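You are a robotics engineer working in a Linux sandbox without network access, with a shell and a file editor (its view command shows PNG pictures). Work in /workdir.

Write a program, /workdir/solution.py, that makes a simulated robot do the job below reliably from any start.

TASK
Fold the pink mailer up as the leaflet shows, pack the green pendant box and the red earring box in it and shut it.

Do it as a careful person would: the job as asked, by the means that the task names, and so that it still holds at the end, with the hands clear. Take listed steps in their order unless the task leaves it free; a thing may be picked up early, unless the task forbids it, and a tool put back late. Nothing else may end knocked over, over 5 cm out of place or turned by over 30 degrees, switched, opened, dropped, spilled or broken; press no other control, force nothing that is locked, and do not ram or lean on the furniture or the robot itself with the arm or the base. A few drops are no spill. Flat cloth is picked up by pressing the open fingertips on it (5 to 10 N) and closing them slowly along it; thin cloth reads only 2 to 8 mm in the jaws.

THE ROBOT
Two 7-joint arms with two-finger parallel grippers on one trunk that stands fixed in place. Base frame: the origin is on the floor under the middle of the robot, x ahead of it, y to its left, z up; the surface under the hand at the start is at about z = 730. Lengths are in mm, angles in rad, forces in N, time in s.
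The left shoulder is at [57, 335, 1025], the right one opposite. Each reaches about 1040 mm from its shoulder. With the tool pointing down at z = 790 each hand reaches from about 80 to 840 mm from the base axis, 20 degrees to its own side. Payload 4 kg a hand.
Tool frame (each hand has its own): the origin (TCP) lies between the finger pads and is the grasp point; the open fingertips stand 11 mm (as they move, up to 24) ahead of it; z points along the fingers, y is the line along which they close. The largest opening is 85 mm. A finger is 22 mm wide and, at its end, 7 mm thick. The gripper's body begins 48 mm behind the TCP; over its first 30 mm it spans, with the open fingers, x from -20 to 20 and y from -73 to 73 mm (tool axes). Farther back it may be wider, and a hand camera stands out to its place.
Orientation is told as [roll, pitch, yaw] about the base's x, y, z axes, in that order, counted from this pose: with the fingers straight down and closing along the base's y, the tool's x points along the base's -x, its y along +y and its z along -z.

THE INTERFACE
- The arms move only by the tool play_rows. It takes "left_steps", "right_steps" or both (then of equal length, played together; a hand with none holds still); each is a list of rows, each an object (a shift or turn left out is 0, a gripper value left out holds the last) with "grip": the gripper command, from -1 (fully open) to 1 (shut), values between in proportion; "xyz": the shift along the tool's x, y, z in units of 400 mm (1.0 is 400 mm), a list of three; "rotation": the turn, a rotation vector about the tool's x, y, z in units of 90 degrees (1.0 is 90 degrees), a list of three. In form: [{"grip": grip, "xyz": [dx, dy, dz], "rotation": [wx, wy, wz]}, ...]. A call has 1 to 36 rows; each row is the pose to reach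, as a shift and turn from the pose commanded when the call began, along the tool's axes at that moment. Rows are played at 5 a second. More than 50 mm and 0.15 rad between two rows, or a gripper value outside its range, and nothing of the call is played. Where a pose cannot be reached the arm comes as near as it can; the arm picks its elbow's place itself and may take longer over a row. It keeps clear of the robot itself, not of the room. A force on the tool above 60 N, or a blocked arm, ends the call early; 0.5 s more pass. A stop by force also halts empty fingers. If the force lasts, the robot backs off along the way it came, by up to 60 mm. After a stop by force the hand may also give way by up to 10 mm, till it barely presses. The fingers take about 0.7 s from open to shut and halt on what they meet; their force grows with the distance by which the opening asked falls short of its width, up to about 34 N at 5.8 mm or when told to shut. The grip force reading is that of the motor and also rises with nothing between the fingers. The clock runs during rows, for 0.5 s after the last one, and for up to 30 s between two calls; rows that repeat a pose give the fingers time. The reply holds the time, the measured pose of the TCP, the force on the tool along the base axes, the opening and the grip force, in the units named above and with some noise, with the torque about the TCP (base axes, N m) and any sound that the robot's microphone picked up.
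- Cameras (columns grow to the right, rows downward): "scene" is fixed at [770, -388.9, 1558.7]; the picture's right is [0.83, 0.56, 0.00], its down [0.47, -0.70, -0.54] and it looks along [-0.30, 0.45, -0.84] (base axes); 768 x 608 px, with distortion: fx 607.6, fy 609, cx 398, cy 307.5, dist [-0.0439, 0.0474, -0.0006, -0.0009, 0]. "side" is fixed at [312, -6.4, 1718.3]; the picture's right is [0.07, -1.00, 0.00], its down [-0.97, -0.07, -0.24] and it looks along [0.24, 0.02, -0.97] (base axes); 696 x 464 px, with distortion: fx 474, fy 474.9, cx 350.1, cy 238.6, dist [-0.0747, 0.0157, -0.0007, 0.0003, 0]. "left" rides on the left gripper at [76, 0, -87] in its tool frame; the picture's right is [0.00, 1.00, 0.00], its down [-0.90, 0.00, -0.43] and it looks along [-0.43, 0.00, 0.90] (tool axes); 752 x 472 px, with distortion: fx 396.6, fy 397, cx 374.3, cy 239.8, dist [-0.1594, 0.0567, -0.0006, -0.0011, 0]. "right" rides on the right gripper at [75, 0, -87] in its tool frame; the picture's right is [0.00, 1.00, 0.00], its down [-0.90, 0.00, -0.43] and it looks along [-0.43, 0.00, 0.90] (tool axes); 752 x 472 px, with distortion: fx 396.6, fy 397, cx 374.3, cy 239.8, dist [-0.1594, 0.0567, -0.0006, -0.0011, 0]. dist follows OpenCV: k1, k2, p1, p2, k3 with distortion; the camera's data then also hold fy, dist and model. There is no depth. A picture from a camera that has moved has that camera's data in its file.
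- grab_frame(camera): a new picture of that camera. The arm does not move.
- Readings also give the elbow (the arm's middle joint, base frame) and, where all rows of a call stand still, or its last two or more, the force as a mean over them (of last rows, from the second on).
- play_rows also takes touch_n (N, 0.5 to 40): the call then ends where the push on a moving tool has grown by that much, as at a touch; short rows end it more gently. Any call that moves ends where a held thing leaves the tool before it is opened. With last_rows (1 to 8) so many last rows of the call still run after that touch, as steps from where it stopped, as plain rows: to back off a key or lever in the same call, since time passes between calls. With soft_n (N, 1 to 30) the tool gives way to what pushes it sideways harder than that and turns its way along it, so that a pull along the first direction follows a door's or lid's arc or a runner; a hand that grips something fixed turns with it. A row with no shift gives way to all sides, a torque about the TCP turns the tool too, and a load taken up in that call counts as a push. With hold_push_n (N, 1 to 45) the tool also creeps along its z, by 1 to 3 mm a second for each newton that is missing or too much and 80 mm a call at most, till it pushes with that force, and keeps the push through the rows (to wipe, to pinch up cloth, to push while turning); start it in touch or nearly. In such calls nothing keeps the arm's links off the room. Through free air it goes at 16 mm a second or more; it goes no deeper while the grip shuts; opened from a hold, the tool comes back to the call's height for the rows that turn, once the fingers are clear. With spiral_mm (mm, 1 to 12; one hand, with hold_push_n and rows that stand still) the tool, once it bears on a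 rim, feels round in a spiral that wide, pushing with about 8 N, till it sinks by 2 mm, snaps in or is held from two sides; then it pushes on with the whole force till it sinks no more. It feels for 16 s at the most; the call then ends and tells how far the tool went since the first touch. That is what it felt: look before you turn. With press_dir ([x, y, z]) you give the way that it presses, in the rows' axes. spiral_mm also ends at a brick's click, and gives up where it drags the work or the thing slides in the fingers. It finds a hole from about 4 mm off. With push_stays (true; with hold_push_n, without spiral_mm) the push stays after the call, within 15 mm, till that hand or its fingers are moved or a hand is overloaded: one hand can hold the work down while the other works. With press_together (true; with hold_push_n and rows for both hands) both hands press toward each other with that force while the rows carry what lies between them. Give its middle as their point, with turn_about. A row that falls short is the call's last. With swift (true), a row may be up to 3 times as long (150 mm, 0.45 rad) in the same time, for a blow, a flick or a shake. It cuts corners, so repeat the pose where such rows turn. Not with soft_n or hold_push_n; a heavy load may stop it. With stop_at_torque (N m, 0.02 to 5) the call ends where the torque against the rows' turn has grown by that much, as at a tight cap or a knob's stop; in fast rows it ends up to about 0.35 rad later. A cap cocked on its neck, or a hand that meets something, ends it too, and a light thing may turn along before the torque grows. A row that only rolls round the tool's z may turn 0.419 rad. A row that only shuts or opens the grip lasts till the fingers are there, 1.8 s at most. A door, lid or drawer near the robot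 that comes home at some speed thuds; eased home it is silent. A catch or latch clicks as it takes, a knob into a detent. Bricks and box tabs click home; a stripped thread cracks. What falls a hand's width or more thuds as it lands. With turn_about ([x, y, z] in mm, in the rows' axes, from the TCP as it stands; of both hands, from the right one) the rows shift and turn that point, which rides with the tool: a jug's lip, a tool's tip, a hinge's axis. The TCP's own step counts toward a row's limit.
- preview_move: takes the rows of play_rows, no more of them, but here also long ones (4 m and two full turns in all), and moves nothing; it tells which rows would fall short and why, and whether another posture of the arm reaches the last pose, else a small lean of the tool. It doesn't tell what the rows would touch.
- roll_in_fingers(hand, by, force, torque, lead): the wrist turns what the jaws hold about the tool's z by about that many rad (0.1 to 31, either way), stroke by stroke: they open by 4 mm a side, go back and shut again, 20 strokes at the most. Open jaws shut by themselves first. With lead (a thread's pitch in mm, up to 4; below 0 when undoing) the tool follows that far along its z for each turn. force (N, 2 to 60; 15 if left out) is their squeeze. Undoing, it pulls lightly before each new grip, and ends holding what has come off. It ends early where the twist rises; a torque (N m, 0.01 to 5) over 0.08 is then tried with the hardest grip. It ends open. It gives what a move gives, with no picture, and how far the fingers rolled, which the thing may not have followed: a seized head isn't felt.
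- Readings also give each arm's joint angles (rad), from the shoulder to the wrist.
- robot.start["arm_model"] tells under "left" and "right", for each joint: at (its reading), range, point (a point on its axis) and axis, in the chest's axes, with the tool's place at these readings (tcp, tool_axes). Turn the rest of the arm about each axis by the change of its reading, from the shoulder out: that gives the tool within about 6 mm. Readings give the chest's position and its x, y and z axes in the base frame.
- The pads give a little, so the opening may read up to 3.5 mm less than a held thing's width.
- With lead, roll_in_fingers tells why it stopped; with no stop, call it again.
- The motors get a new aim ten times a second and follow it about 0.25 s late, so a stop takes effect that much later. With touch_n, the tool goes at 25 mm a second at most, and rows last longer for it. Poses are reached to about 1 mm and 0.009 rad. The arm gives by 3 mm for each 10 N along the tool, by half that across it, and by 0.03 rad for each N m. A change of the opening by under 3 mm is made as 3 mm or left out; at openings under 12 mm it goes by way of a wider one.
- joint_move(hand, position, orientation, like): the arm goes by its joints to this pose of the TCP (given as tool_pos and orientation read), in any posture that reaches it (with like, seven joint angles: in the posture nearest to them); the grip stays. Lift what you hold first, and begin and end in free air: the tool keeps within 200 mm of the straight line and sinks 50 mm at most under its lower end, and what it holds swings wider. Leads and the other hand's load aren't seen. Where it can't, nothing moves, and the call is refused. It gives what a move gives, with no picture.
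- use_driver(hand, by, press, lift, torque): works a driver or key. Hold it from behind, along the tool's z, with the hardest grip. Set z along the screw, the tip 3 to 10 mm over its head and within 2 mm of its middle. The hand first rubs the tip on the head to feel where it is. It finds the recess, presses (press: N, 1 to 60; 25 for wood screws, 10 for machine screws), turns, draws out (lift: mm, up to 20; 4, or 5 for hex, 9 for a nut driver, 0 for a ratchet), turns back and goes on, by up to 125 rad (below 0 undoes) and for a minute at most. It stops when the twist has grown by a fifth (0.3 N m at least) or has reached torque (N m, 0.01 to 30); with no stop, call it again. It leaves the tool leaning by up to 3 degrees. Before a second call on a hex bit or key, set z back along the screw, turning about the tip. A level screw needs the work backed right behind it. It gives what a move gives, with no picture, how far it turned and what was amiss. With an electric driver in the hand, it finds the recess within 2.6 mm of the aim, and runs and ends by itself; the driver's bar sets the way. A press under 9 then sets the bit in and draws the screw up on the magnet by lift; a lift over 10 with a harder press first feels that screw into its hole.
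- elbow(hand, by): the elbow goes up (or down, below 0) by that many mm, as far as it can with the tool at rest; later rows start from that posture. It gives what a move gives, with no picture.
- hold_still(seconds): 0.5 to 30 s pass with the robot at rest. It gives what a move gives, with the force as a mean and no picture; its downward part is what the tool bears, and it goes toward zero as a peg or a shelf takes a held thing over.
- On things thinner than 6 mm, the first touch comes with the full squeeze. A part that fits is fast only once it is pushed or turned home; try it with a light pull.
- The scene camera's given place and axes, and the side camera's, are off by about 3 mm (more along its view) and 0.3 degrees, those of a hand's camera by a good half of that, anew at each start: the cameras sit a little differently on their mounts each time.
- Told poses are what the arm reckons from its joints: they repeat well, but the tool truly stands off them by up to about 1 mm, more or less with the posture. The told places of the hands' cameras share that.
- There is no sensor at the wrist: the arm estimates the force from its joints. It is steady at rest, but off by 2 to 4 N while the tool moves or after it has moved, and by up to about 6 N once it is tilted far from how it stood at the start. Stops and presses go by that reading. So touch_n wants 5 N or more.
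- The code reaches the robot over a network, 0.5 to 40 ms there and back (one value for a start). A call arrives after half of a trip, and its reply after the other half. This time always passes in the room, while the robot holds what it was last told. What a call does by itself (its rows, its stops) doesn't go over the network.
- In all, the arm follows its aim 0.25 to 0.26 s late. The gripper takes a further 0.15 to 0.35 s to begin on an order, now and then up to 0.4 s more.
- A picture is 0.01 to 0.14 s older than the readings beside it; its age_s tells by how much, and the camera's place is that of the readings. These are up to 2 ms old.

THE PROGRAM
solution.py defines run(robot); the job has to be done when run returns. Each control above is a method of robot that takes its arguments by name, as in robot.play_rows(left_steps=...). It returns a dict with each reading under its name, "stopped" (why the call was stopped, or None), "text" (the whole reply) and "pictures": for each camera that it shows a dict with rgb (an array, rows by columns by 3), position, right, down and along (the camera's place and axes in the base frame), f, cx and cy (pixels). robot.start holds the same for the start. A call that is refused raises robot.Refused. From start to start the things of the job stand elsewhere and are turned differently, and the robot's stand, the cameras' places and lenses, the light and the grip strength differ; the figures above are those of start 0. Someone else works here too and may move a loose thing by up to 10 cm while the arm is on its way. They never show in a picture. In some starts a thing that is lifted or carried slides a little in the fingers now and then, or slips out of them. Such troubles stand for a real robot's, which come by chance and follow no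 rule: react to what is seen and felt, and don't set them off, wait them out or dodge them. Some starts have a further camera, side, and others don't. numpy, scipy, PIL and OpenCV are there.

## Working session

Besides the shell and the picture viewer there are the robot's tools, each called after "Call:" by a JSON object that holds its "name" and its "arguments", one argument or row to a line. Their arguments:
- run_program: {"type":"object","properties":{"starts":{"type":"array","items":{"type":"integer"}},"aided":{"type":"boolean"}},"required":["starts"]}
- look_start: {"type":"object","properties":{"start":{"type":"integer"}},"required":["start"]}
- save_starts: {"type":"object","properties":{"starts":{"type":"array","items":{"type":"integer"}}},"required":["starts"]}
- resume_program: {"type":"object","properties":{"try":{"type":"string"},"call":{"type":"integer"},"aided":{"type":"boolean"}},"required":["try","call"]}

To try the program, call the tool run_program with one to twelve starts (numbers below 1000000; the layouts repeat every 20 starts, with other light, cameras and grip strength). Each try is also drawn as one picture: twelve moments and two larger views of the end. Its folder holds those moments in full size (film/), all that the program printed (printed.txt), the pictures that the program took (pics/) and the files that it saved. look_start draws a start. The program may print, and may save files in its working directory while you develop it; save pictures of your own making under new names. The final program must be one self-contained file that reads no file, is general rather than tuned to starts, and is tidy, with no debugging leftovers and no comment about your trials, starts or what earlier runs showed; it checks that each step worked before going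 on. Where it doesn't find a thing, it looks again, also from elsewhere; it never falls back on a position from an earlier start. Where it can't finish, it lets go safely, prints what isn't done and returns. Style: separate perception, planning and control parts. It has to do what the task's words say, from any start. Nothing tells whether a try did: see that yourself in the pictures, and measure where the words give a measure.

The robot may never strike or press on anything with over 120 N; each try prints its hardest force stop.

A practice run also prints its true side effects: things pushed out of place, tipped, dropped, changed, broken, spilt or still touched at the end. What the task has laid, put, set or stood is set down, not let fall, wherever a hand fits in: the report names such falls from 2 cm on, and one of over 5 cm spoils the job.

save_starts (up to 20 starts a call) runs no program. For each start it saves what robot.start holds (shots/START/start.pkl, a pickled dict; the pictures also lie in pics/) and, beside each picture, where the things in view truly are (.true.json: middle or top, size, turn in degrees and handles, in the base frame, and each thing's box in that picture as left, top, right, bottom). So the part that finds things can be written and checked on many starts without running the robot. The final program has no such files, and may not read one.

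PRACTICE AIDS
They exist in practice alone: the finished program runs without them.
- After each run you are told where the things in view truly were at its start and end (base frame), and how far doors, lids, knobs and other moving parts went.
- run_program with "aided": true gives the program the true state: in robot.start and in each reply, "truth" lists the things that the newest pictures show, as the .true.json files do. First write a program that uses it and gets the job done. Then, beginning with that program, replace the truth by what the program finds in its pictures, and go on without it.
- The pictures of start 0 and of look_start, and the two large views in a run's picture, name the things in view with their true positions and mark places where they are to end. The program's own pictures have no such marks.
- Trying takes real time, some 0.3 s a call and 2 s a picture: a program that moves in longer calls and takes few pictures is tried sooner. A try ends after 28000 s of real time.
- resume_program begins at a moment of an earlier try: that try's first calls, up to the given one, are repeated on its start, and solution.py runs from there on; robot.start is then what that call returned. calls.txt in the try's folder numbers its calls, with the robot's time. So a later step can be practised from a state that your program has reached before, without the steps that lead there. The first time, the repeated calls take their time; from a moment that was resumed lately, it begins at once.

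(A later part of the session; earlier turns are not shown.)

```bash
cd /workdir/dev; cat c_plan.py
```

```text
# ---------------------------------------------------------------- planning

CARD = 2.6
HALF_FINGER = 11.0
WALL_HINGE, WALL = 54.0, 64.0
FLAP_HINGE, FLAP = 223.6, 56.9
CLEAR_HEIGHT = 150.0


def edge_lifts(hinge, length):
    """Two ways of an upright finger's face, as (distance from the floor's middle, height). On the first it
    is pushed against the edge of a flat panel and takes it up by friction, far enough to leave it ajar.
    On the second it meets the edge from lower down and stays under it."""
    first = [(hinge + 3 + length * cos(angle), length * sin(angle)) for angle in [0] * 6 + list(range(3, 37, 3))]
    second = [(hinge + length + 8, 0), (hinge + length - 6, 0)]
    return first, second + [(hinge + (length - 6) * cos(angle), length * sin(angle) - 12) for angle in (18, 26, 34, 42)]


def on_wall(angle, radius=50.0):
    """(distance from the floor's middle, height) of a point on the outside of a wall folded that far."""
    return (WALL_HINGE + radius * cos(angle) + CARD / 2 * sin(angle),
            CARD / 2 + radius * sin(angle) - CARD / 2 * cos(angle))


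def face_at(way_in, x, along, height, lean=0.0, side_lean=0.0):
    """Shut fingers outside the front (way_in 1) or the back (-1) wall, with their leading corner there."""
    pose = Pose((x, -way_in * along, height), -180, (side_lean, -way_in * lean))
    return pose.but(tip=pose.tip - way_in * HALF_FINGER * pose.axes[:, 0])


def side_hold(camera_out):
    """The right hand's open fingertips on the flat right side, outside the sweep of the ears."""
    return Pose((143, 0, 8), -270 if camera_out else -90, (27, 0), 76)


def front_lifting_ways(x):
    away = -12 * np.sign(x)
    first, second = ([face_at(1, x, *point) for point in way] for way in edge_lifts(WALL_HINGE, WALL))
    push = [face_at(1, x, 84, 36, side_lean=away / 2), face_at(1, x, 68, 44, side_lean=away)]
    return first, second, push + [face_at(1, x, *on_wall(angle), side_lean=away) for angle in (90, 104, 118)]


def front_pinch(floor, wall, opening=CARD, sunk=0.0):
    """The left hand on the front wall, with the floor raised about its back edge and the wall at that
    angle to the table."""
    hinge = vec(WALL_HINGE, CARD / 2) + (2 * WALL_HINGE - sunk) * vec(-cos(floor), sin(floor))
    y, z = hinge + 33 * vec(-cos(wall), sin(wall))
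    return Pose((-30, y, z), 90, (0, wall - 90), opening, squeeze=opening == CARD)


def overbending_way(way_in, x, leans):
    return [face_at(way_in, x, *on_wall(angle), lean=lean, side_lean=-12)
            for angle, lean in zip((60, 75, 90, 105, 120, 135, 147), leans)]


def floor_hold(x=-45):
    """The left hand's shut fingers on the floor, leaning away from the right side."""
    return Pose((x, -8, 4), -90, (np.interp(x, (-45, -36), (-12, -14)), -2))


def ear_way(way_in):
    """The right hand's way round the hinge of the front (way_in 1) or the back (-1) ear."""
    way = []
    for angle in np.arange(-20, 151, 17):
        x, y = vec(80, -56) + 33 * vec(cos(angle), sin(angle)) + np.hypot(7 * sin(angle), 12 * cos(angle)) * vec(sin(angle), -cos(angle))
        swing = np.interp(angle, (20, 150), (4, 8) if way_in > 0 else (0, 12))
        way.append(Pose((x, way_in * y, 14), 0, (48, way_in * swing)))
    return way


SIDE_HINGE, SIDE, SIDE_Y = 83.0, 65.2, -4.0


def side_lifting_ways():
    """The right hand's ways that take up the flat side's end and then raise the whole side."""
    def face(x, z):
        return Pose((x + HALF_FINGER, 0, z), -90)
    first, second = ([face(*point) for point in way] for way in edge_lifts(152, 65))
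    arc = [face(SIDE_HINGE + 104 * cos(angle), 104 * sin(angle)) for angle in (36, 48, 60, 72, 84, 93)]
    return first, second, [face(183, 47)] + arc, [arc[3], face(190, 100), face(204, 140).but(lean=(15, 0))]


def strip_clamp(outer, lean, opening=CARD, out=3.0, push=0.0):
    """The right hand over the narrow top strip, with the outer wall raised that far."""
    x, z = vec(SIDE_HINGE, CARD / 2) + (SIDE - push) * vec(cos(outer), sin(outer)) + out * vec(sin(lean), cos(lean))
    return Pose((x, SIDE_Y, z), 0, (lean, -2), opening, squeeze=opening == CARD)


def straddle(inner, outer):
    """The right hand with its pads' ends at these two points (x, z)."""
    across = vec(*inner) - vec(*outer)
    x, z = (vec(*inner) + vec(*outer)) / 2
    return Pose((x, SIDE_Y, z), 0, (np.degrees(np.arctan2(across[1], -across[0])), -3), np.linalg.norm(across))


def rolling_way():
    """The right hand's way from outside the half-raised side until its fingers hang on both sides of it."""
    return [straddle(inner, outer) for inner, outer in (
        ((150, 88), (173, 49)), ((100, 84), (122, 44)), ((78, 92), (100, 52)), ((60, 92), (84.5, 54)),
        ((42, 78), (84.5, 46)), ((42, 52), (84.5, 36)), ((48, 36), (84.5, 30)), ((52, 22), (84.3, 22)),
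        ((52, 10), (84.3, 10)))]


def side_squeeze(opening, height=10.0):
    """The right hand round the rolled side, with its outer pad flat on the outer wall."""
    return Pose((84.3 - opening / 2, SIDE_Y, height), 0, (0, -3), opening, squeeze=opening < 10)


def side_top(opening, height):
    """The right hand over the right side's top."""
    return Pose((82 if opening else 79, 0, height), -270, (0, -3), opening)


def box_grip(width, lean=5.0):
    """The hand round a box that is that wide, in the box's own frame."""
    return Pose((0, 0, 7), 0, (0, -lean), width, squeeze=True)


def box_berth(grip, side):
    """That grip with the box on the mailer's floor, on the left (side -1) or the right (1). The hand is
    tilted toward the middle so that its links pass over the side wall."""
    tilt = 13
    return grip.but(tip=(33.5 * side, 3, CARD + grip.opening / 2 * sin(tilt) + grip.tip[2]),
                    lean=(-tilt * side, grip.lean[1]))


LID_HINGE, LID, WING_HINGE = vec(55.4, 66.3), 104.6, 71.5
UPRIGHT = 91.5


def along_lid(lid, distance, flap=None, beyond=0.0):
    """(y, z) on the outside of the lid, raised that far, or of the flap, folded that far."""
    point = LID_HINGE + distance * vec(-cos(lid), sin(lid))
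    slope = lid if flap is None else lid - flap
    return point + beyond * vec(-cos(slope), sin(slope)) + CARD / 2 * vec(sin(slope), cos(slope))


def lid_clamp(opening=CARD):
    """The right hand on the upright lid, reaching in over the flat wing."""
    y, z = along_lid(UPRIGHT, 56) - vec(CARD / 2, 0)
    return Pose((46, y, z), -270, (45, 1), opening, squeeze=opening == CARD)


def flap_way():
    """The left hand's way over the top of the upright lid, folding the flap."""
    way = []
    for angle in (-14, 0, 18, 36, 54, 72, 90, 103, 116, 128):
        normal = vec(sin(UPRIGHT - angle), cos(UPRIGHT - angle))
        y, z = along_lid(UPRIGHT, LID, angle, 40) + 6.8 * abs(normal[0]) * normal
        way.append(Pose((-15, y, z + 4), 90, (-20, 0)))
    return way


def wing_way(give):
    """The right hand's way round the wing's hinge. The lid gives way to the push by that much."""
    way = []
    for angle in (-22, 0, 20, 40, 60, 80, 100, 120, 140, 160):
        normal = vec(-sin(angle), -cos(angle))
        x, y = vec(WING_HINGE, 56.8) + 38 * vec(cos(angle), -sin(angle)) - (2 + np.hypot(5 * sin(angle), 7 * cos(angle))) * normal
        y += give * np.interp(angle, (0, 40, 80, 140), (0, -0.7, 0, 1))
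        way.append(Pose((x, y, 114), -90, (62, np.interp(angle, (40, 160), (0, -22)))))
    return way


def rim_hold():
    """The left hand's shut fingers on the front end of the left side's top."""
    return Pose((-74.8, -36, 72), 180, (-38, 0))


def backstop():
    """The left hand's shut fingers against the back wall."""
    return Pose((0, 66, 36), 180, (-35, 28))


def lid_straddle(lid, flap, slack=0.0):
    """The right hand with one pad's end on the flap and the other on the lid, or slack mm off it."""
    front = along_lid(lid, LID, flap, 36)
    back = along_lid(lid, LID - 42) + slack * vec(sin(lid), cos(lid))
    across, (y, z) = back - front, (back + front) / 2
    return Pose((8, y, z), -270, (0, -np.degrees(np.arctan2(across[1], across[0]))), np.linalg.norm(across))


def lid_press(lid, lean, opening):
    """The right hand with its back finger's end on the lid and the other finger clear of the flap."""
    y, z = along_lid(lid, LID - 42) - opening / 2 * vec(cos(lean), sin(lean))
    return Pose((8, y, z), -270, (0, -lean), opening)
```

```bash
cd /workdir/dev; cat d_ctl.py e_steps.py
```

```text
# ---------------------------------------------------------------- control

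ROWS_PER_CALL = 36
ARM_GIVE = 0.5


class Hands:
    """Moves the two hands along poses in the bench frame and keeps their readings."""

    def __init__(self, robot):
        self.robot = robot
        self.reading = robot.start
        self.aim = {hand: self.measured(hand) for hand in SIGN}
        self.unloaded = {}

    def measured(self, hand):
        turned = Rotation.from_euler("xyz", self.reading[hand + "_orientation"]).as_matrix()
        axes = TO_BENCH @ turned @ np.diag([-1.0, 1.0, -1.0])
        return Pose.of_tool(hand, from_base(self.reading[hand + "_tool_pos"]), axes, self.opening(hand))

    def opening(self, hand):
        return float(np.clip(self.reading[hand + "_width"], 0, FULL_OPENING))

    def force(self, hand):
        return TO_BENCH @ np.asarray(self.reading[hand + "_ft_force"], float)

    def resync(self, hand):
        """Takes the place that the hand has reached as its aim."""
        aim, real = self.aim[hand], self.measured(hand)
        tip = real.tcp + real.axes[:, 2] * tip_reach(aim.opening)
        self.aim[hand] = real.but(tip=tip, opening=aim.opening, squeeze=aim.squeeze)

    def rows(self, hand, poses):
        tcp, axes = self.aim[hand].tcp, self.aim[hand].axes
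        return [{"xyz": (axes.T @ (pose.tcp - tcp) / 400).tolist(),
                 "rotation": (Rotation.from_matrix(axes.T @ pose.axes).as_rotvec() / (np.pi / 2)).tolist(),
                 "grip": 1.0 if pose.squeeze else float(np.clip(1 - 2 * pose.opening / FULL_OPENING, -1, 1))}
                for pose in poses]

    def play(self, poses, carrying=False, **options):
        """Plays equally long lists of poses, one for each moving hand; tells why it ended early, or None.
        Card that shifts in the fingers ends nothing, unless a thing is being carried."""
        first, count = 0, len(next(iter(poses.values())))
        while first < count:
            batch = {hand: some[first:first + ROWS_PER_CALL] for hand, some in poses.items()}
            steps = {hand + "_steps": self.rows(hand, some) for hand, some in batch.items()}
            self.reading = self.robot.play_rows(**steps, **options)
            ended = self.reading["stopped"] or ("out of reach" if "out of reach" in self.reading["text"] else None)
            self.aim.update({hand: some[-1] for hand, some in batch.items()})
            bearing = {hand: [self.aim[hand]] for hand in self.unloaded if hand not in batch}
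            for hand in SIGN if self.reading["stopped"] else batch if ended or "hold_push_n" in options else ():
                self.resync(hand)
            if not ended:
                first += ROWS_PER_CALL
            elif "left the tool" in ended and not carrying:
                row = re.search(r"row (\d+)", ended)
                rest = {hand: some[first + (int(row[1]) - 1 if row else 0):] for hand, some in poses.items()}
                if bearing:
                    self.move_both(bearing, pace=10)
                return self.move_both(rest, **options)
            else:
                return ended
        return None

    def move_both(self, ways, pace=45.0, turning=8.0, **options):
        """Takes each hand through its list of poses, in step, by at most pace mm and turning degrees a row."""
        last = {hand: self.aim[hand] for hand in ways}
        poses = {hand: [] for hand in ways}
        for index in range(max(len(way) for way in ways.values())):
            goal = {hand: way[min(index, len(way) - 1)] for hand, way in ways.items()}
            count = max(rows_between(last[hand], goal[hand], pace, turning) for hand in ways)
            for hand in ways:
                poses[hand] += [last[hand].toward(goal[hand], (row + 1) / count) for row in range(count)]
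            last = goal
        return self.play(poses, **options)

    def move(self, hand, *way, **options):
        return self.move_both({hand: way}, **options)

    def press(self, hand, force):
        """From just over a surface, bears on it with that force and with next to none along it."""
        self.unloaded[hand] = self.aim[hand]
        wanted = self.force(hand) + vec(0, 0, force)
        inward = SHOULDER[hand] - self.aim[hand].tip[:2]
        shift = vec(*inward / np.linalg.norm(inward) * 0.12 * force, -2 - 0.42 * force)
        for _ in range(4):
            self.move(hand, *[self.aim[hand].shifted(*shift)] * 2, pace=8)
            shift = (self.force(hand) - wanted) * ARM_GIVE
            if np.linalg.norm(shift) < 2:
                break

    def ease(self, hand, height=0.0):
        """Ends a press and lifts the hand."""
        free = self.unloaded.pop(hand)
        self.move(hand, free, free.shifted(z=height), pace=14)

    def push_along(self, hand, poses, direction, force):
        """Follows poses while pushing that way with a steady force, then backs off."""
        self.play({hand: poses}, hold_push_n=force, press_dir=(self.aim[hand].axes.T @ direction).tolist())
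        self.move(hand, self.aim[hand].shifted(*-direction * (ARM_GIVE * force + 12)), pace=10)
        self.resync(hand)

    def wait(self, seconds):
        self.reading = self.robot.hold_still(seconds=seconds)


def rows_between(start, end, pace, turning):
    angle = np.hypot(abs(end.twist - start.twist), np.linalg.norm(end.lean - start.lean))
    shift = np.linalg.norm(end.tip - start.tip) / pace
    swing = (np.linalg.norm(end.tip - start.tip) + 24 * np.radians(angle) + abs(end.opening - start.opening) / 5) / 48
    return max(1, int(np.ceil(max(shift, swing, angle / turning) - 1e-6)))


# ---------------------------------------------------------------- the job

class Job:
    def __init__(self, hands, eyes):
        self.hands, self.eyes = hands, eyes
        self.place = None

    def at(self, hand, pose):
        """A pose in the mailer's frame as that hand's pose in the bench frame."""
        return placed(hand, pose, self.place)

    def follow(self, hand, poses, **options):
        return self.hands.move(hand, *[self.at(hand, pose) for pose in poses], **options)

    def travel(self, goals, height=CLEAR_HEIGHT):
        """Brings hands up, over and down to poses in the bench frame."""
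        ways = {}
        for hand, goal in goals.items():
            start = self.hands.aim[hand]
            ways[hand] = [start.at_height(max(start.tip[2], height)), goal.at_height(max(goal.tip[2], height)), goal]
        self.hands.move_both(ways)

    def hold_down(self, hand, pose, force):
        self.follow(hand, [pose.shifted(z=2)], pace=25)
        self.hands.press(hand, force)

    def lift_edge(self, hand, first, second, direction):
        self.follow(hand, first[:1], pace=12)
        self.hands.push_along(hand, [self.at(hand, pose) for pose in first], spin(self.place[2]) @ direction, 11)
        self.follow(hand, [second[0].at_height(30), second[0]], pace=15); self.show('ajar')
        self.follow(hand, second[1:], pace=4)

    def raise_front_wall(self):
        holder = LEFT if self.place[2] > 12 else RIGHT
        pusher, sign = OTHER[holder], SIGN[holder]
        hold = Pose((38, 32, 5), -180, (32, 6)).mirrored(sign)
        first, second, fold = front_lifting_ways(26 * sign)
        self.travel({holder: self.at(holder, hold.at_height(40)), pusher: self.at(pusher, second[0].at_height(40))})
        self.hold_down(holder, hold, 42); self.show('held')
        self.lift_edge(pusher, first, second, vec(0, 1, 0)); self.show('lifted')
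        self.follow(pusher, fold, pace=8)
        self.hands.wait(2); self.show('up')
        self.follow(pusher, fold[-2::-1] + [fold[0].shifted(y=-15), fold[0].shifted(y=-15, z=50)], pace=15)
        self.hands.ease(holder, 25); self.show('done')

    def slide_to(self, goal):
        hand = LEFT
        wide = front_pinch(0, 78, 60).shifted(y=-8, z=4)
        self.travel({hand: self.at(hand, wide), RIGHT: Pose((goal[0] + 260, goal[1] + 100, 170), -180, (25, 0))}, height=90)
        pinch = front_pinch(0, 78)
        self.follow(hand, [pinch.but(opening=30, squeeze=False)] * 2 + [pinch] * 5); self.show('pinched')
        start, way = vec(*self.place), []
        for share in np.linspace(0, 1, 7):
            self.place = start + share * (vec(*goal) - start)
            way.append(self.at(hand, pinch.shifted(z=4)))
        self.hands.move(hand, *way, self.at(hand, pinch), pace=12, turning=3); self.show('slid')

    def raise_back_wall(self):
        hold = Pose((50, 190, 5), -180, (28, 8))
        self.travel({RIGHT: self.at(RIGHT, hold.at_height(40))})
        self.hold_down(RIGHT, hold, 20); self.show('held')
        way = [front_pinch(floor, wall, sunk=sunk) for floor, wall, sunk in
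               ((0, 78, 0), (15, 85, 0), (30, 92, 0), (45, 99, 0.5), (60, 106, 1), (75, 112, 1.5), (90, 116, 2),
                (102, 118, 2), (115, 120, 2))]
        self.follow(LEFT, way[1:], pace=12)
        self.hands.wait(5); self.show('over')
        self.follow(LEFT, way[-2:4:-1] + [front_pinch(66, 110)], pace=14); self.show('eased')
        self.hands.ease(RIGHT)
        self.follow(RIGHT, [hold.shifted(x=20, z=25), hold.shifted(x=150, z=50)], pace=25); self.show('off')
        self.follow(LEFT, [front_pinch(floor, 110) for floor in (52, 39, 26, 13, 0, 0, 0, 0, 0, 0)], pace=14); self.show('down')
        self.follow(LEFT, [front_pinch(0, wall) for wall in (96, 84, 72)], pace=14)
        free = front_pinch(0, 72, 60).shifted(y=-6, z=4)
        self.follow(LEFT, [free] * 4 + [free.backed(60)]); self.show('let go')

    def overbend_walls(self):
        holder, pusher = RIGHT, LEFT
        hold = side_hold(True)
        fold = overbending_way(1, 45, [0] * 7)
        ready = face_at(1, 45, 120, 30, side_lean=-12)
        self.travel({holder: self.at(holder, hold.at_height(40)), pusher: self.at(pusher, ready)}, height=90)
        self.hold_down(holder, hold, 42); self.show('held')
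        self.follow(pusher, fold, pace=10)
        self.hands.wait(7); self.show('front over')
        self.follow(pusher, fold[-2:0:-1] + [fold[1].at_height(90)], pace=15); self.show('front done')
        fold = overbending_way(-1, 45, (32, 32, 28, 20, 12, 5, 0))
        fold = fold[2:]
        behind = face_at(-1, 45, 215, 150, side_lean=-12)
        self.follow(pusher, [face_at(1, 45, 60, 255, side_lean=-12), behind.at_height(255), behind], pace=40); self.show('behind')
        self.follow(pusher, [face_at(-1, 45, *q, side_lean=-12) for q in ((150, 140, 15), (110, 140, 28), (76, 140, 32), (66, 90, 32))], pace=10); self.show('in')
        self.follow(pusher, fold, pace=10)
        self.hands.wait(7); self.show('back over')
        self.follow(pusher, fold[-2::-1] + [fold[0].shifted(y=35, z=10)], pace=15)
        self.hands.ease(holder, 25); self.show('done')


    def swap(self, goals):
        """Brings hands out to their own sides of the standing mailer, turns them there and takes them in
        to poses in its frame."""
        ways = {}
        for hand, goal in goals.items():
            start, goal = self.hands.aim[hand], self.at(hand, goal)
            park = self.at(hand, Pose((215 * SIGN[hand], -25, 130), 0))
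            ways[hand] = [start.at_height(max(start.tip[2], 95)), park.but(twist=start.twist, opening=start.opening),
                          park.but(twist=goal.twist, opening=goal.opening), goal.at_height(max(goal.tip[2], 95)), goal]
        self.hands.move_both(ways)

    def fold_ears(self, hand):
        sign = SIGN[hand]
        hold = floor_hold().mirrored(sign)
        front, back = ([pose.mirrored(sign) for pose in ear_way(way_in)] for way_in in (1, -1))
        self.swap({OTHER[hand]: hold.at_height(40), hand: front[0].shifted(x=35 * sign, z=12)})
        self.hold_down(OTHER[hand], hold, 30); self.show('held')
        for way in (front, back):
            self.follow(hand, [way[0].shifted(x=35 * sign, z=12)], pace=30)
            self.follow(hand, way, pace=10)
            self.hands.wait(5); self.show('over')
            self.follow(hand, way[-2:4:-1] + [way[5].shifted(x=45 * sign, z=12)], pace=16); self.show('ear')
        self.hands.ease(OTHER[hand], 10)

    def sided(self, hand, poses, **options):
        """Follows poses that are told for the right hand, or their mirror image with the left."""
        return self.follow(hand, [pose.mirrored(SIGN[hand]) for pose in poses], **options)

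    def raise_side(self, hand):
        sign = SIGN[hand]
        first, second, arc, leave = side_lifting_ways()
        self.lift_edge(hand, *([pose.mirrored(sign) for pose in way] for way in (first, second)), vec(-sign, 0, 0)); self.show('lifted')
        self.sided(hand, arc, pace=7)
        self.hands.wait(3); self.show('arc')
        self.sided(hand, leave, pace=16); self.show('raised')

    def crease_strip(self, hand):
        ready = strip_clamp(38, 26, 50, out=12)
        self.sided(hand, [ready.backed(85), ready], pace=20); self.show('ready')
        self.sided(hand, [strip_clamp(50, 18, 24, 6), strip_clamp(65, 10, 20, 4), strip_clamp(80, 10, 16)], pace=7)
        self.sided(hand, [strip_clamp(80, 10)] * 2); self.show('clamped')
        self.sided(hand, [strip_clamp(outer, lean, push=push) for outer, lean, push in
                          ((65, 6, 0), (50, 0, 2), (35, -8, 5), (22, -18, 9), (16, -27, 11))], pace=6)
        self.hands.wait(5); self.show('creased')
        self.sided(hand, [strip_clamp(30, -27, push=2), strip_clamp(45, -24), strip_clamp(55, -22)], pace=7)
        self.sided(hand, [strip_clamp(55, -22, 60, 8), strip_clamp(55, -10, 60, 70), Pose((175, SIDE_Y, 125), 0, (30, -3), 45)], pace=15)
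        self.show('free')

    def steady_far_side(self, hand, folded):
        """Bears on the other side's top. Loose ears there are drawn together, which sets the walls upright."""
        opening = 0 if folded else 78
        self.hands.ease(hand, 95)
        self.sided(hand, [side_top(opening, 100), side_top(opening, 70)], pace=30)
        self.hands.unloaded[hand] = self.hands.aim[hand]
        way = [(0, 58)] if folded else [(78, 61), (67, 58), (56, 55), (46, 52)]
        self.sided(hand, [side_top(*step) for step in way], pace=4)
        self.hands.unloaded[hand] = self.hands.aim[hand].at_height(70); self.show('steady')

    def roll_side(self, hand):
        way = rolling_way()
        self.sided(hand, way[:1], pace=20)
        self.sided(hand, way[1:4], pace=8); self.show('roll')
        self.sided(hand, way[4:7], pace=8); self.show('roll')
        self.sided(hand, way[7:], pace=8); self.show('roll')
        self.sided(hand, [side_squeeze(opening) for opening in (24, 18, 12, 9.4, 9.4)]); self.show('squeezed')
        self.sided(hand, [side_squeeze(9.4, -10)] * 3, pace=3); self.show('dragged')
        self.sided(hand, [side_squeeze(9.4, 7), side_squeeze(9.4, 7).but(opening=30, squeeze=False)], pace=8)
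        top = Pose((75, SIDE_Y, 74), 0, (0, -3))
        self.sided(hand, [side_squeeze(9.4, 85).but(opening=30, squeeze=False), top.at_height(85), top], pace=25); self.show('over')
        self.sided(hand, [top.at_height(54)] * 3, pace=4); self.show('home')
        self.sided(hand, [top, top.at_height(100)], pace=14)

    def fold_side(self, hand, second):
        holder, sign = OTHER[hand], SIGN[hand]
        hold = floor_hold(-36 if second else -45).mirrored(sign)
        start = side_lifting_ways()[1][0].at_height(40).mirrored(sign)
        self.swap({holder: hold.at_height(40), hand: start} if second else {hand: start})
        self.hold_down(holder, hold, 42); self.show('held')
        self.raise_side(hand)
        self.crease_strip(hand); self.look()
        self.steady_far_side(holder, second)
        self.roll_side(hand)
        self.hands.ease(holder, 30); self.look(); self.show('side done')

    def pack(self, spot, width, side):
        grip = box_grip(width)
        held = placed(RIGHT, grip, spot)
        wide = held.but(opening=width + 26, squeeze=False)
        self.travel({RIGHT: wide.backed(60)}, height=110)
        self.hands.move(RIGHT, wide, held, held, pace=20); self.show('gripped')
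        berth = box_berth(grip, side)
        over = berth.backed(75)
        self.hands.move(RIGHT, held.at_height(100), pace=25, carrying=True)
        self.follow(RIGHT, [grip.but(tip=(225, -12, 100)), over.shifted(y=-10, z=12), over], pace=30, carrying=True); self.show('over')
        self.follow(RIGHT, [berth.backed(14)], pace=15, carrying=True)
        self.follow(RIGHT, [berth.backed(-3)], touch_n=5, carrying=True); self.show('down')
        down = self.hands.aim[RIGHT].but(opening=width + 5, squeeze=False)
        self.hands.move(RIGHT, down, down, down.backed(30), down.backed(85), pace=15); self.show('out')
        self.follow(RIGHT, [Pose((225, -12, 110), 0, (0, -5), width + 5)])

    def push_round(self, hand, way, seconds=5):
        """Takes a panel along to the end of the way, lets its crease set and eases it back."""
        self.follow(hand, way[1:], pace=10)
        self.hands.wait(seconds); self.show('over')
        self.follow(hand, way[-2:-7:-1], pace=14); self.show('eased')

    def fold_lid_panels(self):
        flap, wing = flap_way(), [pose.mirrored(-1) for pose in wing_way(3)]
        ready = lid_clamp(50).backed(100)
        self.swap({RIGHT: ready.shifted(x=80), LEFT: Pose((-200, 0, 250), 90, (-20, 0))})
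        self.follow(RIGHT, [ready, lid_clamp(50), lid_clamp(20), lid_clamp(), lid_clamp()], pace=20); self.show('clamped')
        self.follow(LEFT, [flap[0].shifted(x=-90, z=45), flap[0].shifted(z=45), flap[0]], pace=30)
        self.push_round(LEFT, flap)
        self.follow(LEFT, [flap[4].shifted(z=25), flap[4].shifted(x=-150, z=25), wing[0].shifted(x=-50, z=40), wing[0]], pace=30); self.show('at wing')
        self.push_round(LEFT, wing)
        self.follow(LEFT, [wing[4].shifted(x=-40)], pace=20)
        self.follow(RIGHT, [lid_clamp(30), lid_clamp(50).backed(20), ready], pace=20); self.show('unclamped')
        wing = wing_way(9)
        self.hands.move_both({LEFT: [self.at(LEFT, pose) for pose in (rim_hold().shifted(x=-70, z=60), rim_hold().shifted(z=20))],
                              RIGHT: [self.at(RIGHT, pose) for pose in (wing[0].shifted(x=90, z=60).but(lean=(30, 0)), wing[0].shifted(x=50, z=20))]})
        self.hold_down(LEFT, rim_hold(), 40); self.show('held')
        self.follow(RIGHT, wing[:1], pace=25)
        self.push_round(RIGHT, wing)
        self.follow(RIGHT, [wing[4].shifted(x=40)], pace=20); self.show('wings')

    def shut_lid(self):
        top = lid_straddle(UPRIGHT, 75, 8)
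        self.follow(RIGHT, [Pose((190, 20, 215), -90, (20, 0)), top.shifted(x=150, z=65).but(lean=(10, 0)), top.shifted(z=65), top.shifted(z=8)]); self.show('top')
        self.follow(RIGHT, [lid_straddle(lid, 78, 1) for lid in (90, 80, 70, 62)], pace=8); self.show(62)
        self.hands.ease(LEFT, 15)
        stop = backstop()
        self.follow(LEFT, [rim_hold().shifted(x=-50, z=30), stop.shifted(x=-150, y=25, z=50), stop.shifted(y=25, z=10), stop], pace=25); self.show('backstop')
        for lid, flap in ((52, 86), (45, 100), (40, 112), (34, 116), (27, 116), (21, 114)):
            self.follow(RIGHT, [lid_straddle(lid, flap)], pace=5); self.show((lid, flap))
        for step in ((19, 22, 58), (12, 12, 66), (5, 4, 66), (-3, 0, 66)):
            self.follow(RIGHT, [lid_press(*step)], pace=6); self.show(step)
        self.hands.wait(5)
        self.follow(RIGHT, [lid_press(-3, 0, 66).shifted(z=60)], pace=12)
        self.follow(LEFT, [stop.shifted(y=25, z=10), stop.shifted(x=-100, y=25, z=100)], pace=25); self.show('shut')
```

```bash
cd /workdir/dev; cat model.py cam.py; ls /workdir /workdir/runs | head -80
```

```text
import numpy as np
from scipy.spatial.transform import Rotation as Rot
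def V(*a): return np.array(a,float)
def unit(v): return np.asarray(v,float)/np.linalg.norm(v)
def turn(axis,deg): return Rot.from_rotvec(unit(axis)*np.radians(deg)).as_matrix()
X_,Y_,Z_=np.eye(3)
MID=1.3
def sym(half): return half+[(-x,y) for x,y in reversed(half) if x]
def build_panels():
    P={'floor':(None,None,None,sym([(83,-54),(83,54)])),
       'front':('floor',(0,-54),(-1,0),sym([(0,-108),(7,-111),(10,-118),(80,-118),(80,-54)])),
       'back':('floor',(0,54),(1,0),sym([(80,54),(80,119)])),
       'lid':('back',(0,119),(1,0),sym([(71.5,119),(71.5,223.6)])),
       'flap':('lid',(0,223.6),(1,0),sym([(66.5,223.6),(66.5,261),(64,271),(57,278),(47,280.5)]))}
    side={'front ear':('front',80,[(80,-57),(80,-116),(105,-115),(128,-101),(128,-61),(124,-57)]),
          'back ear':('back',80,[(80,57),(124,57),(128,61),(128,102),(105,116),(80,117)]),
          'outer':('floor',83,[(83,-55),(148.2,-55),(148.2,55),(83,55)]),
          'top':('outer',148.2,[(148.2,-51),(155,-51),(155,51),(148.2,51)]),
          'inner':('top',155,[(155,-51),(217.5,-48),(217.5,48),(155,51)]),
          'wing':('lid',71.5,[(71.5,121.5),(84,123),(95,128),(105,136),(115,147),(126.5,165),(126.5,196),(71.5,217)])}
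    for s,sn in((1,'right'),(-1,'left')):
        for n,(par,x,poly) in side.items():
            poly=[(s*a,b) for a,b in poly][::s]
            P[f'{sn} {n}']=(par if par in P else f'{sn} {par}',(s*x,0),(0,-s),poly)
    return P
PANELS=build_panels()
def frames(ang):
    T={}
    for n,(par,piv,ax,poly) in PANELS.items():
        if par is None: T[n]=(np.eye(3),np.zeros(3)); continue
        R=turn(V(*ax,0),ang.get(n,0.)); p=V(*piv,MID); Rp,tp=T[par]
        T[n]=(Rp@R,Rp@(p-R@p)+tp)
    return T
def on(ang,n,x,y,z=MID):
    R,t=frames(ang)[n]; return R@V(x,y,z)+t
def tip_reach(w): return 24-56.9+np.sqrt(57.15**2-(w/2-5.7)**2)
def hand_boxes(w):
    """list of (centre, R, half) in the tool frame"""
    t=tip_reach(w); out=[]; I=np.eye(3)
    def box(x0,x1,y0,y1,z0,z1,name): out.append((V((x0+x1)/2,(y0+y1)/2,(z0+z1)/2),I,np.abs(V(x1-x0,y1-y0,z1-z0))/2,name))
    def link(a,b,r,hx,name):
        a=V(0,*a);b=V(0,*b);d=unit(b-a); out.append(((a+b)/2,np.column_stack([X_,np.cross(d,X_),d]),V(hx,r,np.linalg.norm(b-a)/2+r*.8),name))
    for s in(1,-1):
        h=w/2
        box(-11,11,s*h,s*(h+6.8),t-37.5,t,'pad'); box(-7.5,7.5,s*(h+6.5),s*(h+13),t-45,t-6,'fing')
        A=(s*(h+7),t-46); Bq=(s*(h+24),t-51.5); C=(s*(56+9*np.sqrt(w/85)),-67-25*w/85)
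        link(A,(s*12.7,-83),6.5,19.5,'knuck'); link(A,Bq,6,13,'foll'); link(Bq,C,6,13.5,'coup'); link(C,(s*31,-90),6,9,'drv')
    box(-15,15,-20,20,-75,-49,'palm'); box(-16,16,-41,41,-100,-72,'palm')
    for a in(0,30,60):
        out.append((V(0,0,-215),turn(Z_,a),V(32,32,118),'body'))
    box(-58,-30,-18,18,-125,-82,'block')
    out.append((V(82,0,-100),turn(Y_,-25.5),V(15,16,15),'cam')); out.append((V(55,0,-115),turn(Y_,-25.5),V(22,6,5),'cam'))
    box(36,78,-45,45,-182,-132,'vis')
    return out
import numpy as np,cv2,pickle,json
def project(p,P):
    P=np.asarray(P,float); d=P-np.array(p['position'])
    z=d@np.array(p['along']); x=d@np.array(p['right'])/z; y=d@np.array(p['down'])/z
    k1,k2,p1,p2,k3=p.get('dist',[0]*5); r2=x*x+y*y; g=1+k1*r2+k2*r2**2+k3*r2**3
    u=(x*g+2*p1*x*y+p2*(r2+2*x*x))*p['f']+p['cx']; v=(y*g+p1*(r2+2*y*y)+2*p2*x*y)*p.get('fy',p['f'])+p['cy']
    bad=(z<=0)|(r2>2.5)
    return np.stack([np.where(bad,-1e4,u),np.where(bad,-1e4,v)],-1)
def rect(p,o,ex,ey,xr,yr,s,grid=10):
    xs=np.arange(xr[0],xr[1],1/s); ys=np.arange(yr[1],yr[0],-1/s)
    P=np.array(o)+xs[None,:,None]*np.array(ex)+ys[:,None,None]*np.array(ey)
    uv=project(p,P).astype(np.float32)
    im=cv2.remap(np.ascontiguousarray(p['rgb'][...,::-1]),uv[...,0],uv[...,1],cv2.INTER_CUBIC)
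    if grid:
        ov=im.copy()
        for x in range(int(np.ceil(xr[0]/grid))*grid,xr[1],grid):
            u=int(round((x-xr[0])*s)); cv2.line(ov,(u,0),(u,im.shape[0]),(255,0,0) if x%50 else (0,160,0),1)
            if x%(2*grid)==0: cv2.putText(im,str(x),(u-12,12),0,.4,(0,0,0),1);cv2.putText(ov,str(x),(u-12,12),0,.4,(0,0,0),1)
        for y in range(int(np.ceil(yr[0]/grid))*grid,yr[1],grid):
            v=int(round((yr[1]-y)*s)); cv2.line(ov,(0,v),(im.shape[1],v),(255,0,0) if y%50 else (0,160,0),1)
            if y%(2*grid)==0: cv2.putText(im,str(y),(0,v+4),0,.4,(0,0,0),1);cv2.putText(ov,str(y),(0,v+4),0,.4,(0,0,0),1)
        im=cv2.addWeighted(im,.75,ov,.25,0)
    return im
/workdir:
__pycache__
dev
pics
runs
shots
solution.py
start0
view

/workdir/runs:
002_start18
003_start18
004_start18
005_start18
006_start18
007_start18
008_start18
009_start18
010_start18
011_start18
012_start18
013_start18
014_start18
015_start18
016_start18
017_start18
018_start18
019_start18
020_start18
021_start18
022_start18
023_start18
024_start18
025_start18
026_start18
027_start18
028_start18
029_start18
030_start18
031_start18
032_start18
033_start18
034_start18
035_start18
036_start18
037_start18
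038_start18
039_start18
040_start18
041_start18
042_start18
043_start0
043_start1
043_start2
043_start3
044_start18
```

```bash
cd /workdir; ls runs/044_start18 runs/044_start18/pics runs/044_start18/film; tail -5 runs/044_start18/calls.txt; cat dev/geo.py; ls start0/pics
```

```text
runs/044_start18:
calls.txt
film
film.png
pics
printed.txt
solution.py

runs/044_start18/film:
00_370s.png
01_371s.png
02_371s.png
03_391s.png
04_412s.png
05_412s.png
06_436s.png
07_436s.png
08_461s.png
09_468s.png
10_468s.png
11_468s.png

runs/044_start18/pics:
252_left.json
252_left.png
253_scene.json
253_scene.png
254_side.json
254_side.png
259_side.json
259_side.png
282_side.json
282_side.png
298_side.json
298_side.png
299_scene.json
299_scene.png
241 464.8 s play_rows
242 466.1 s play_rows
243 467.6 s play_rows
244 467.6 s grab_frame
245 467.6 s grab_frame
import numpy as np,cv2,pickle
from model import *
from scipy.spatial import cKDTree
from functools import lru_cache
R0=np.diag([-1.,1.,-1.])
@lru_cache(None)
def hand_pts(w):
    P=[];N=[]
    for c,R,h,name in hand_boxes(w):
        st=2.5 if name in('pad','fing') else (8 if name in('body','vis') else 4)
        g=[np.linspace(-a,a,max(2,int(2*a/st)+1)) for a in h]
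        G=np.stack(np.meshgrid(*g,indexing='ij'),-1).reshape(-1,3); G=G[(np.abs(np.abs(G)-h)<1e-6).any(1)]
        P.append(G@R.T+c); N+= [name]*len(G)
    return np.vstack(P),np.array(N)
def poly_sd(poly,q):
    poly=np.array(poly,float); a=poly; b=np.roll(poly,-1,0); e=b-a
    d=q[:,None]-a; t=np.clip((d*e).sum(-1)/(e*e).sum(-1),0,1); dist=np.linalg.norm(d-t[...,None]*e,axis=-1).min(1)
    cr=((a[:,1]>q[:,None,1])!=(b[:,1]>q[:,None,1]))&(q[:,None,0]<a[:,0]+(q[:,None,1]-a[:,1])*e[:,0]/np.where(e[:,1]==0,1e-9,e[:,1]))
    return np.where(cr.sum(1)%2==1,-dist,dist)
def world_pts(pose):
    p,R,w=pose; P,N=hand_pts(int(round(w))); return P@R.T+p,N
def clear(pose,ang,lim=8):
    P,N=world_pts(pose); out={}
    i=P[:,2].argmin()
    if P[i,2]<lim: out['table']=(round(P[i,2],1),N[i])
    for n,(R,t) in frames(ang).items():
        q=(P-t)@R; m=np.abs(q[:,2]-MID)<lim+2
        if not m.any(): continue
        s=poly_sd(PANELS[n][3],q[m,:2]); dz=np.abs(q[m,2]-MID)-MID
        d=np.hypot(np.maximum(s,0),np.maximum(dz,0)); pen=(s<0)&(dz<.8)
        for part in set(N[m][d<lim]):
            k=N[m]==part; v=d[k].min()
            if (pen&k).any():
                zz=q[N==part,2]-MID; v=min(v,-min(zz.max(),-zz.min(),-s[pen&k].min())) 
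            key=n if part in('pad',) else n+'*'
            if key not in out or v<out[key][0]: out[key]=(round(v,1),part)
    return {k:f'{v[0]}' +('' if v[1]=='pad' else '/'+v[1]) for k,v in out.items()}
def hand_gap(a,b):
    A,Na=world_pts(a);B,Nb=world_pts(b); d,j=cKDTree(A).query(B); i=d.argmin(); return f'{d[i]:.0f}({Na[j[i]]}-{Nb[i]})'
def render(ang,hands,views=((0,0),(90,0),(0,90),(35,30)),size=380,scale=.8,centre=(0,20,100)):
    faces=[]
    for n,(R,t) in frames(ang).items():
        poly=np.array([(x,y,MID) for x,y in PANELS[n][3]])@R.T+t; faces.append((poly,(170,160,240)))
    for k,(p,R,w) in enumerate(hands):
        for c,Rb,h,name in hand_boxes(w):
            for ax in range(3):
                for s in(-1,1):
                    o=[i for i in range(3) if i!=ax]; q=np.zeros((4,3)); q[:,ax]=s; q[:,o[0]]=[-1,1,1,-1]; q[:,o[1]]=[-1,-1,1,1]
                    faces.append((((q*h)@Rb.T+c)@R.T+p,(60,200,250) if name=='cam' else ((200,140,90),(90,170,90))[k%2]))
    ims=[]
    for az,el in views:
        Rv=turn(X_,el)@turn(Z_,-az); im=np.full((size,size,3),255,np.uint8); zb=np.full((size,size),1e9); yy,xx=np.mgrid[:size,:size]
        for poly,col in faces:
            q=(poly-centre)@Rv.T*scale; uv=np.c_[q[:,0]+size/2,size/2-q[:,2]]; nrm=np.cross(q[1]-q[0],q[2]-q[0]); nrm/=np.linalg.norm(nrm)+1e-9
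            m=np.zeros((size,size),np.uint8); pts=np.round(uv).astype(np.int32); cv2.fillPoly(m,[pts],1); cv2.polylines(m,[pts],True,2); i=m>0
            dep=np.clip(q[0,1]-(nrm[0]*(xx[i]-uv[0,0])-nrm[2]*(yy[i]-uv[0,1]))/(nrm[1] if abs(nrm[1])>1e-3 else 1e-3),q[:,1].min(),q[:,1].max())-(m[i]==2)*.7
            ok=dep<zb[i]; ii=(yy[i][ok],xx[i][ok]); zb[ii]=dep[ok]
            im[ii]=np.where((m[ii]==2)[:,None],np.array(col)*.45,np.array(col)*(.65+.35*abs(nrm[1])))
        if el==0: v=int(size/2+centre[2]*scale); cv2.line(im,(0,v),(size,v),(0,0,0),1)
        ims.append(im)
    return np.hstack(ims)
class Arm:
    def __init__(s,h,start=0):
        st=pickle.load(open(f'/workdir/shots/{start}/start.pkl','rb')); m=st['arm_model'][h]
        s.at=np.array(m['at']); s.rng=np.array(m['range']); s.pt=np.array(m['point'])+V(0,0,1024.8); s.ax=np.array([unit(a) for a in m['axis']])
        s.tcp=np.array(m['tcp'])+V(0,0,1024.8); s.R=np.array(m['tool_axes']).T; s.q=s.at.copy(); s.h=h
    def fk(s,q):
        R=np.eye(3);t=np.zeros(3);A=[];P=[]
        for i in range(7):
            a=R@s.ax[i];p=R@s.pt[i]+t;A.append(a);P.append(p)
            Q=Rot.from_rotvec(a*(q[i]-s.at[i])).as_matrix(); R=Q@R; t=Q@(t-p)+p
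        return R@s.tcp+t,R@s.R,np.array(A),np.array(P)
    def ik(s,p,R,it=25):
        q=s.q.copy(); mid=s.rng.mean(1); half=(s.rng[:,1]-s.rng[:,0])/2
        for k in range(it):
            c,Rc,A,P=s.fk(q); e=np.r_[(p-c)/300,Rot.from_matrix(R@Rc.T).as_rotvec()]
            if k>2 and np.linalg.norm(e)<1e-3: break
            J=np.vstack([np.cross(A,c-P).T/300,A.T]); u=(q-mid)/half
            Wt=np.ones(7)
            for _ in range(3):
                Ji=(J*Wt).T@np.linalg.inv((J*Wt)@J.T+1e-4*np.eye(6)); dq=Ji@e
                if k<3: dq+=(np.eye(7)-Ji@J)@(-.25*np.sign(u)*np.maximum(np.abs(u)-.85,0)/.15*Wt)*.3
                bad=(np.abs((q+dq-mid)/half)>1)&(Wt>0)
                if not bad.any(): break
                Wt[bad]=1e-4
            q=np.clip(q+dq*min(1,.3/(np.abs(dq).max()+1e-9)),s.rng[:,0],s.rng[:,1])
        c,Rc,A,P=s.fk(q); s.q=q; s.P=P
        return np.linalg.norm(p-c)+300*Rot.from_matrix(R@Rc.T).magnitude(),(half-np.abs(q-mid))
000_left.json
000_left.png
000_right.json
000_right.png
000_scene.json
000_scene.png
000_side.json
000_side.png
```

View /workdir/start0/pics/000_scene.png

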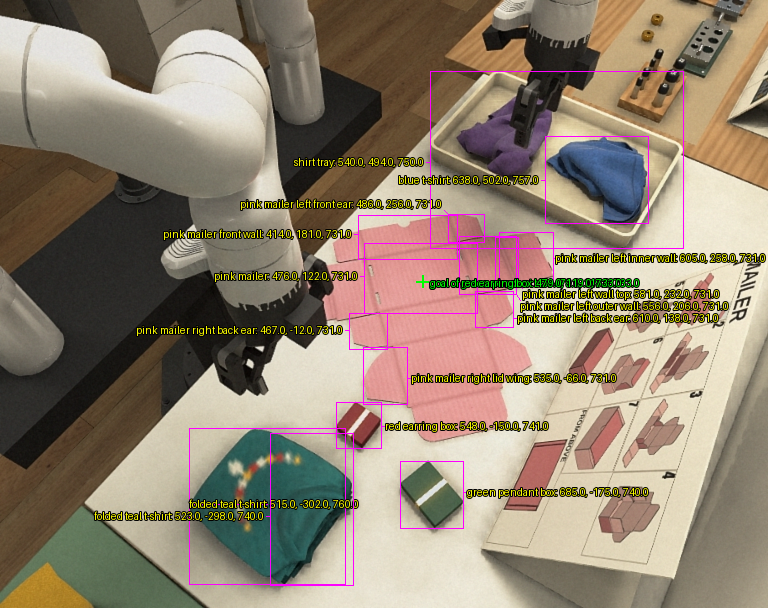

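```bash
cd /workdir; python3 -c "
import cv2,numpy as np
a=cv2.imread('runs/044_start18/pics/299_scene.png');b=cv2.imread('runs/044_start18/pics/298_side.png')
a=cv2.resize(a[100:400,300:650],None,fx=2,fy=2,interpolation=cv2.INTER_CUBIC); b=cv2.resize(b[130:430,150:450],None,fx=2,fy=2,interpolation=cv2.INTER_CUBIC)
cv2.imwrite('view/z.png',np.hstack([a,b]))"
```

```text
(no output)
```

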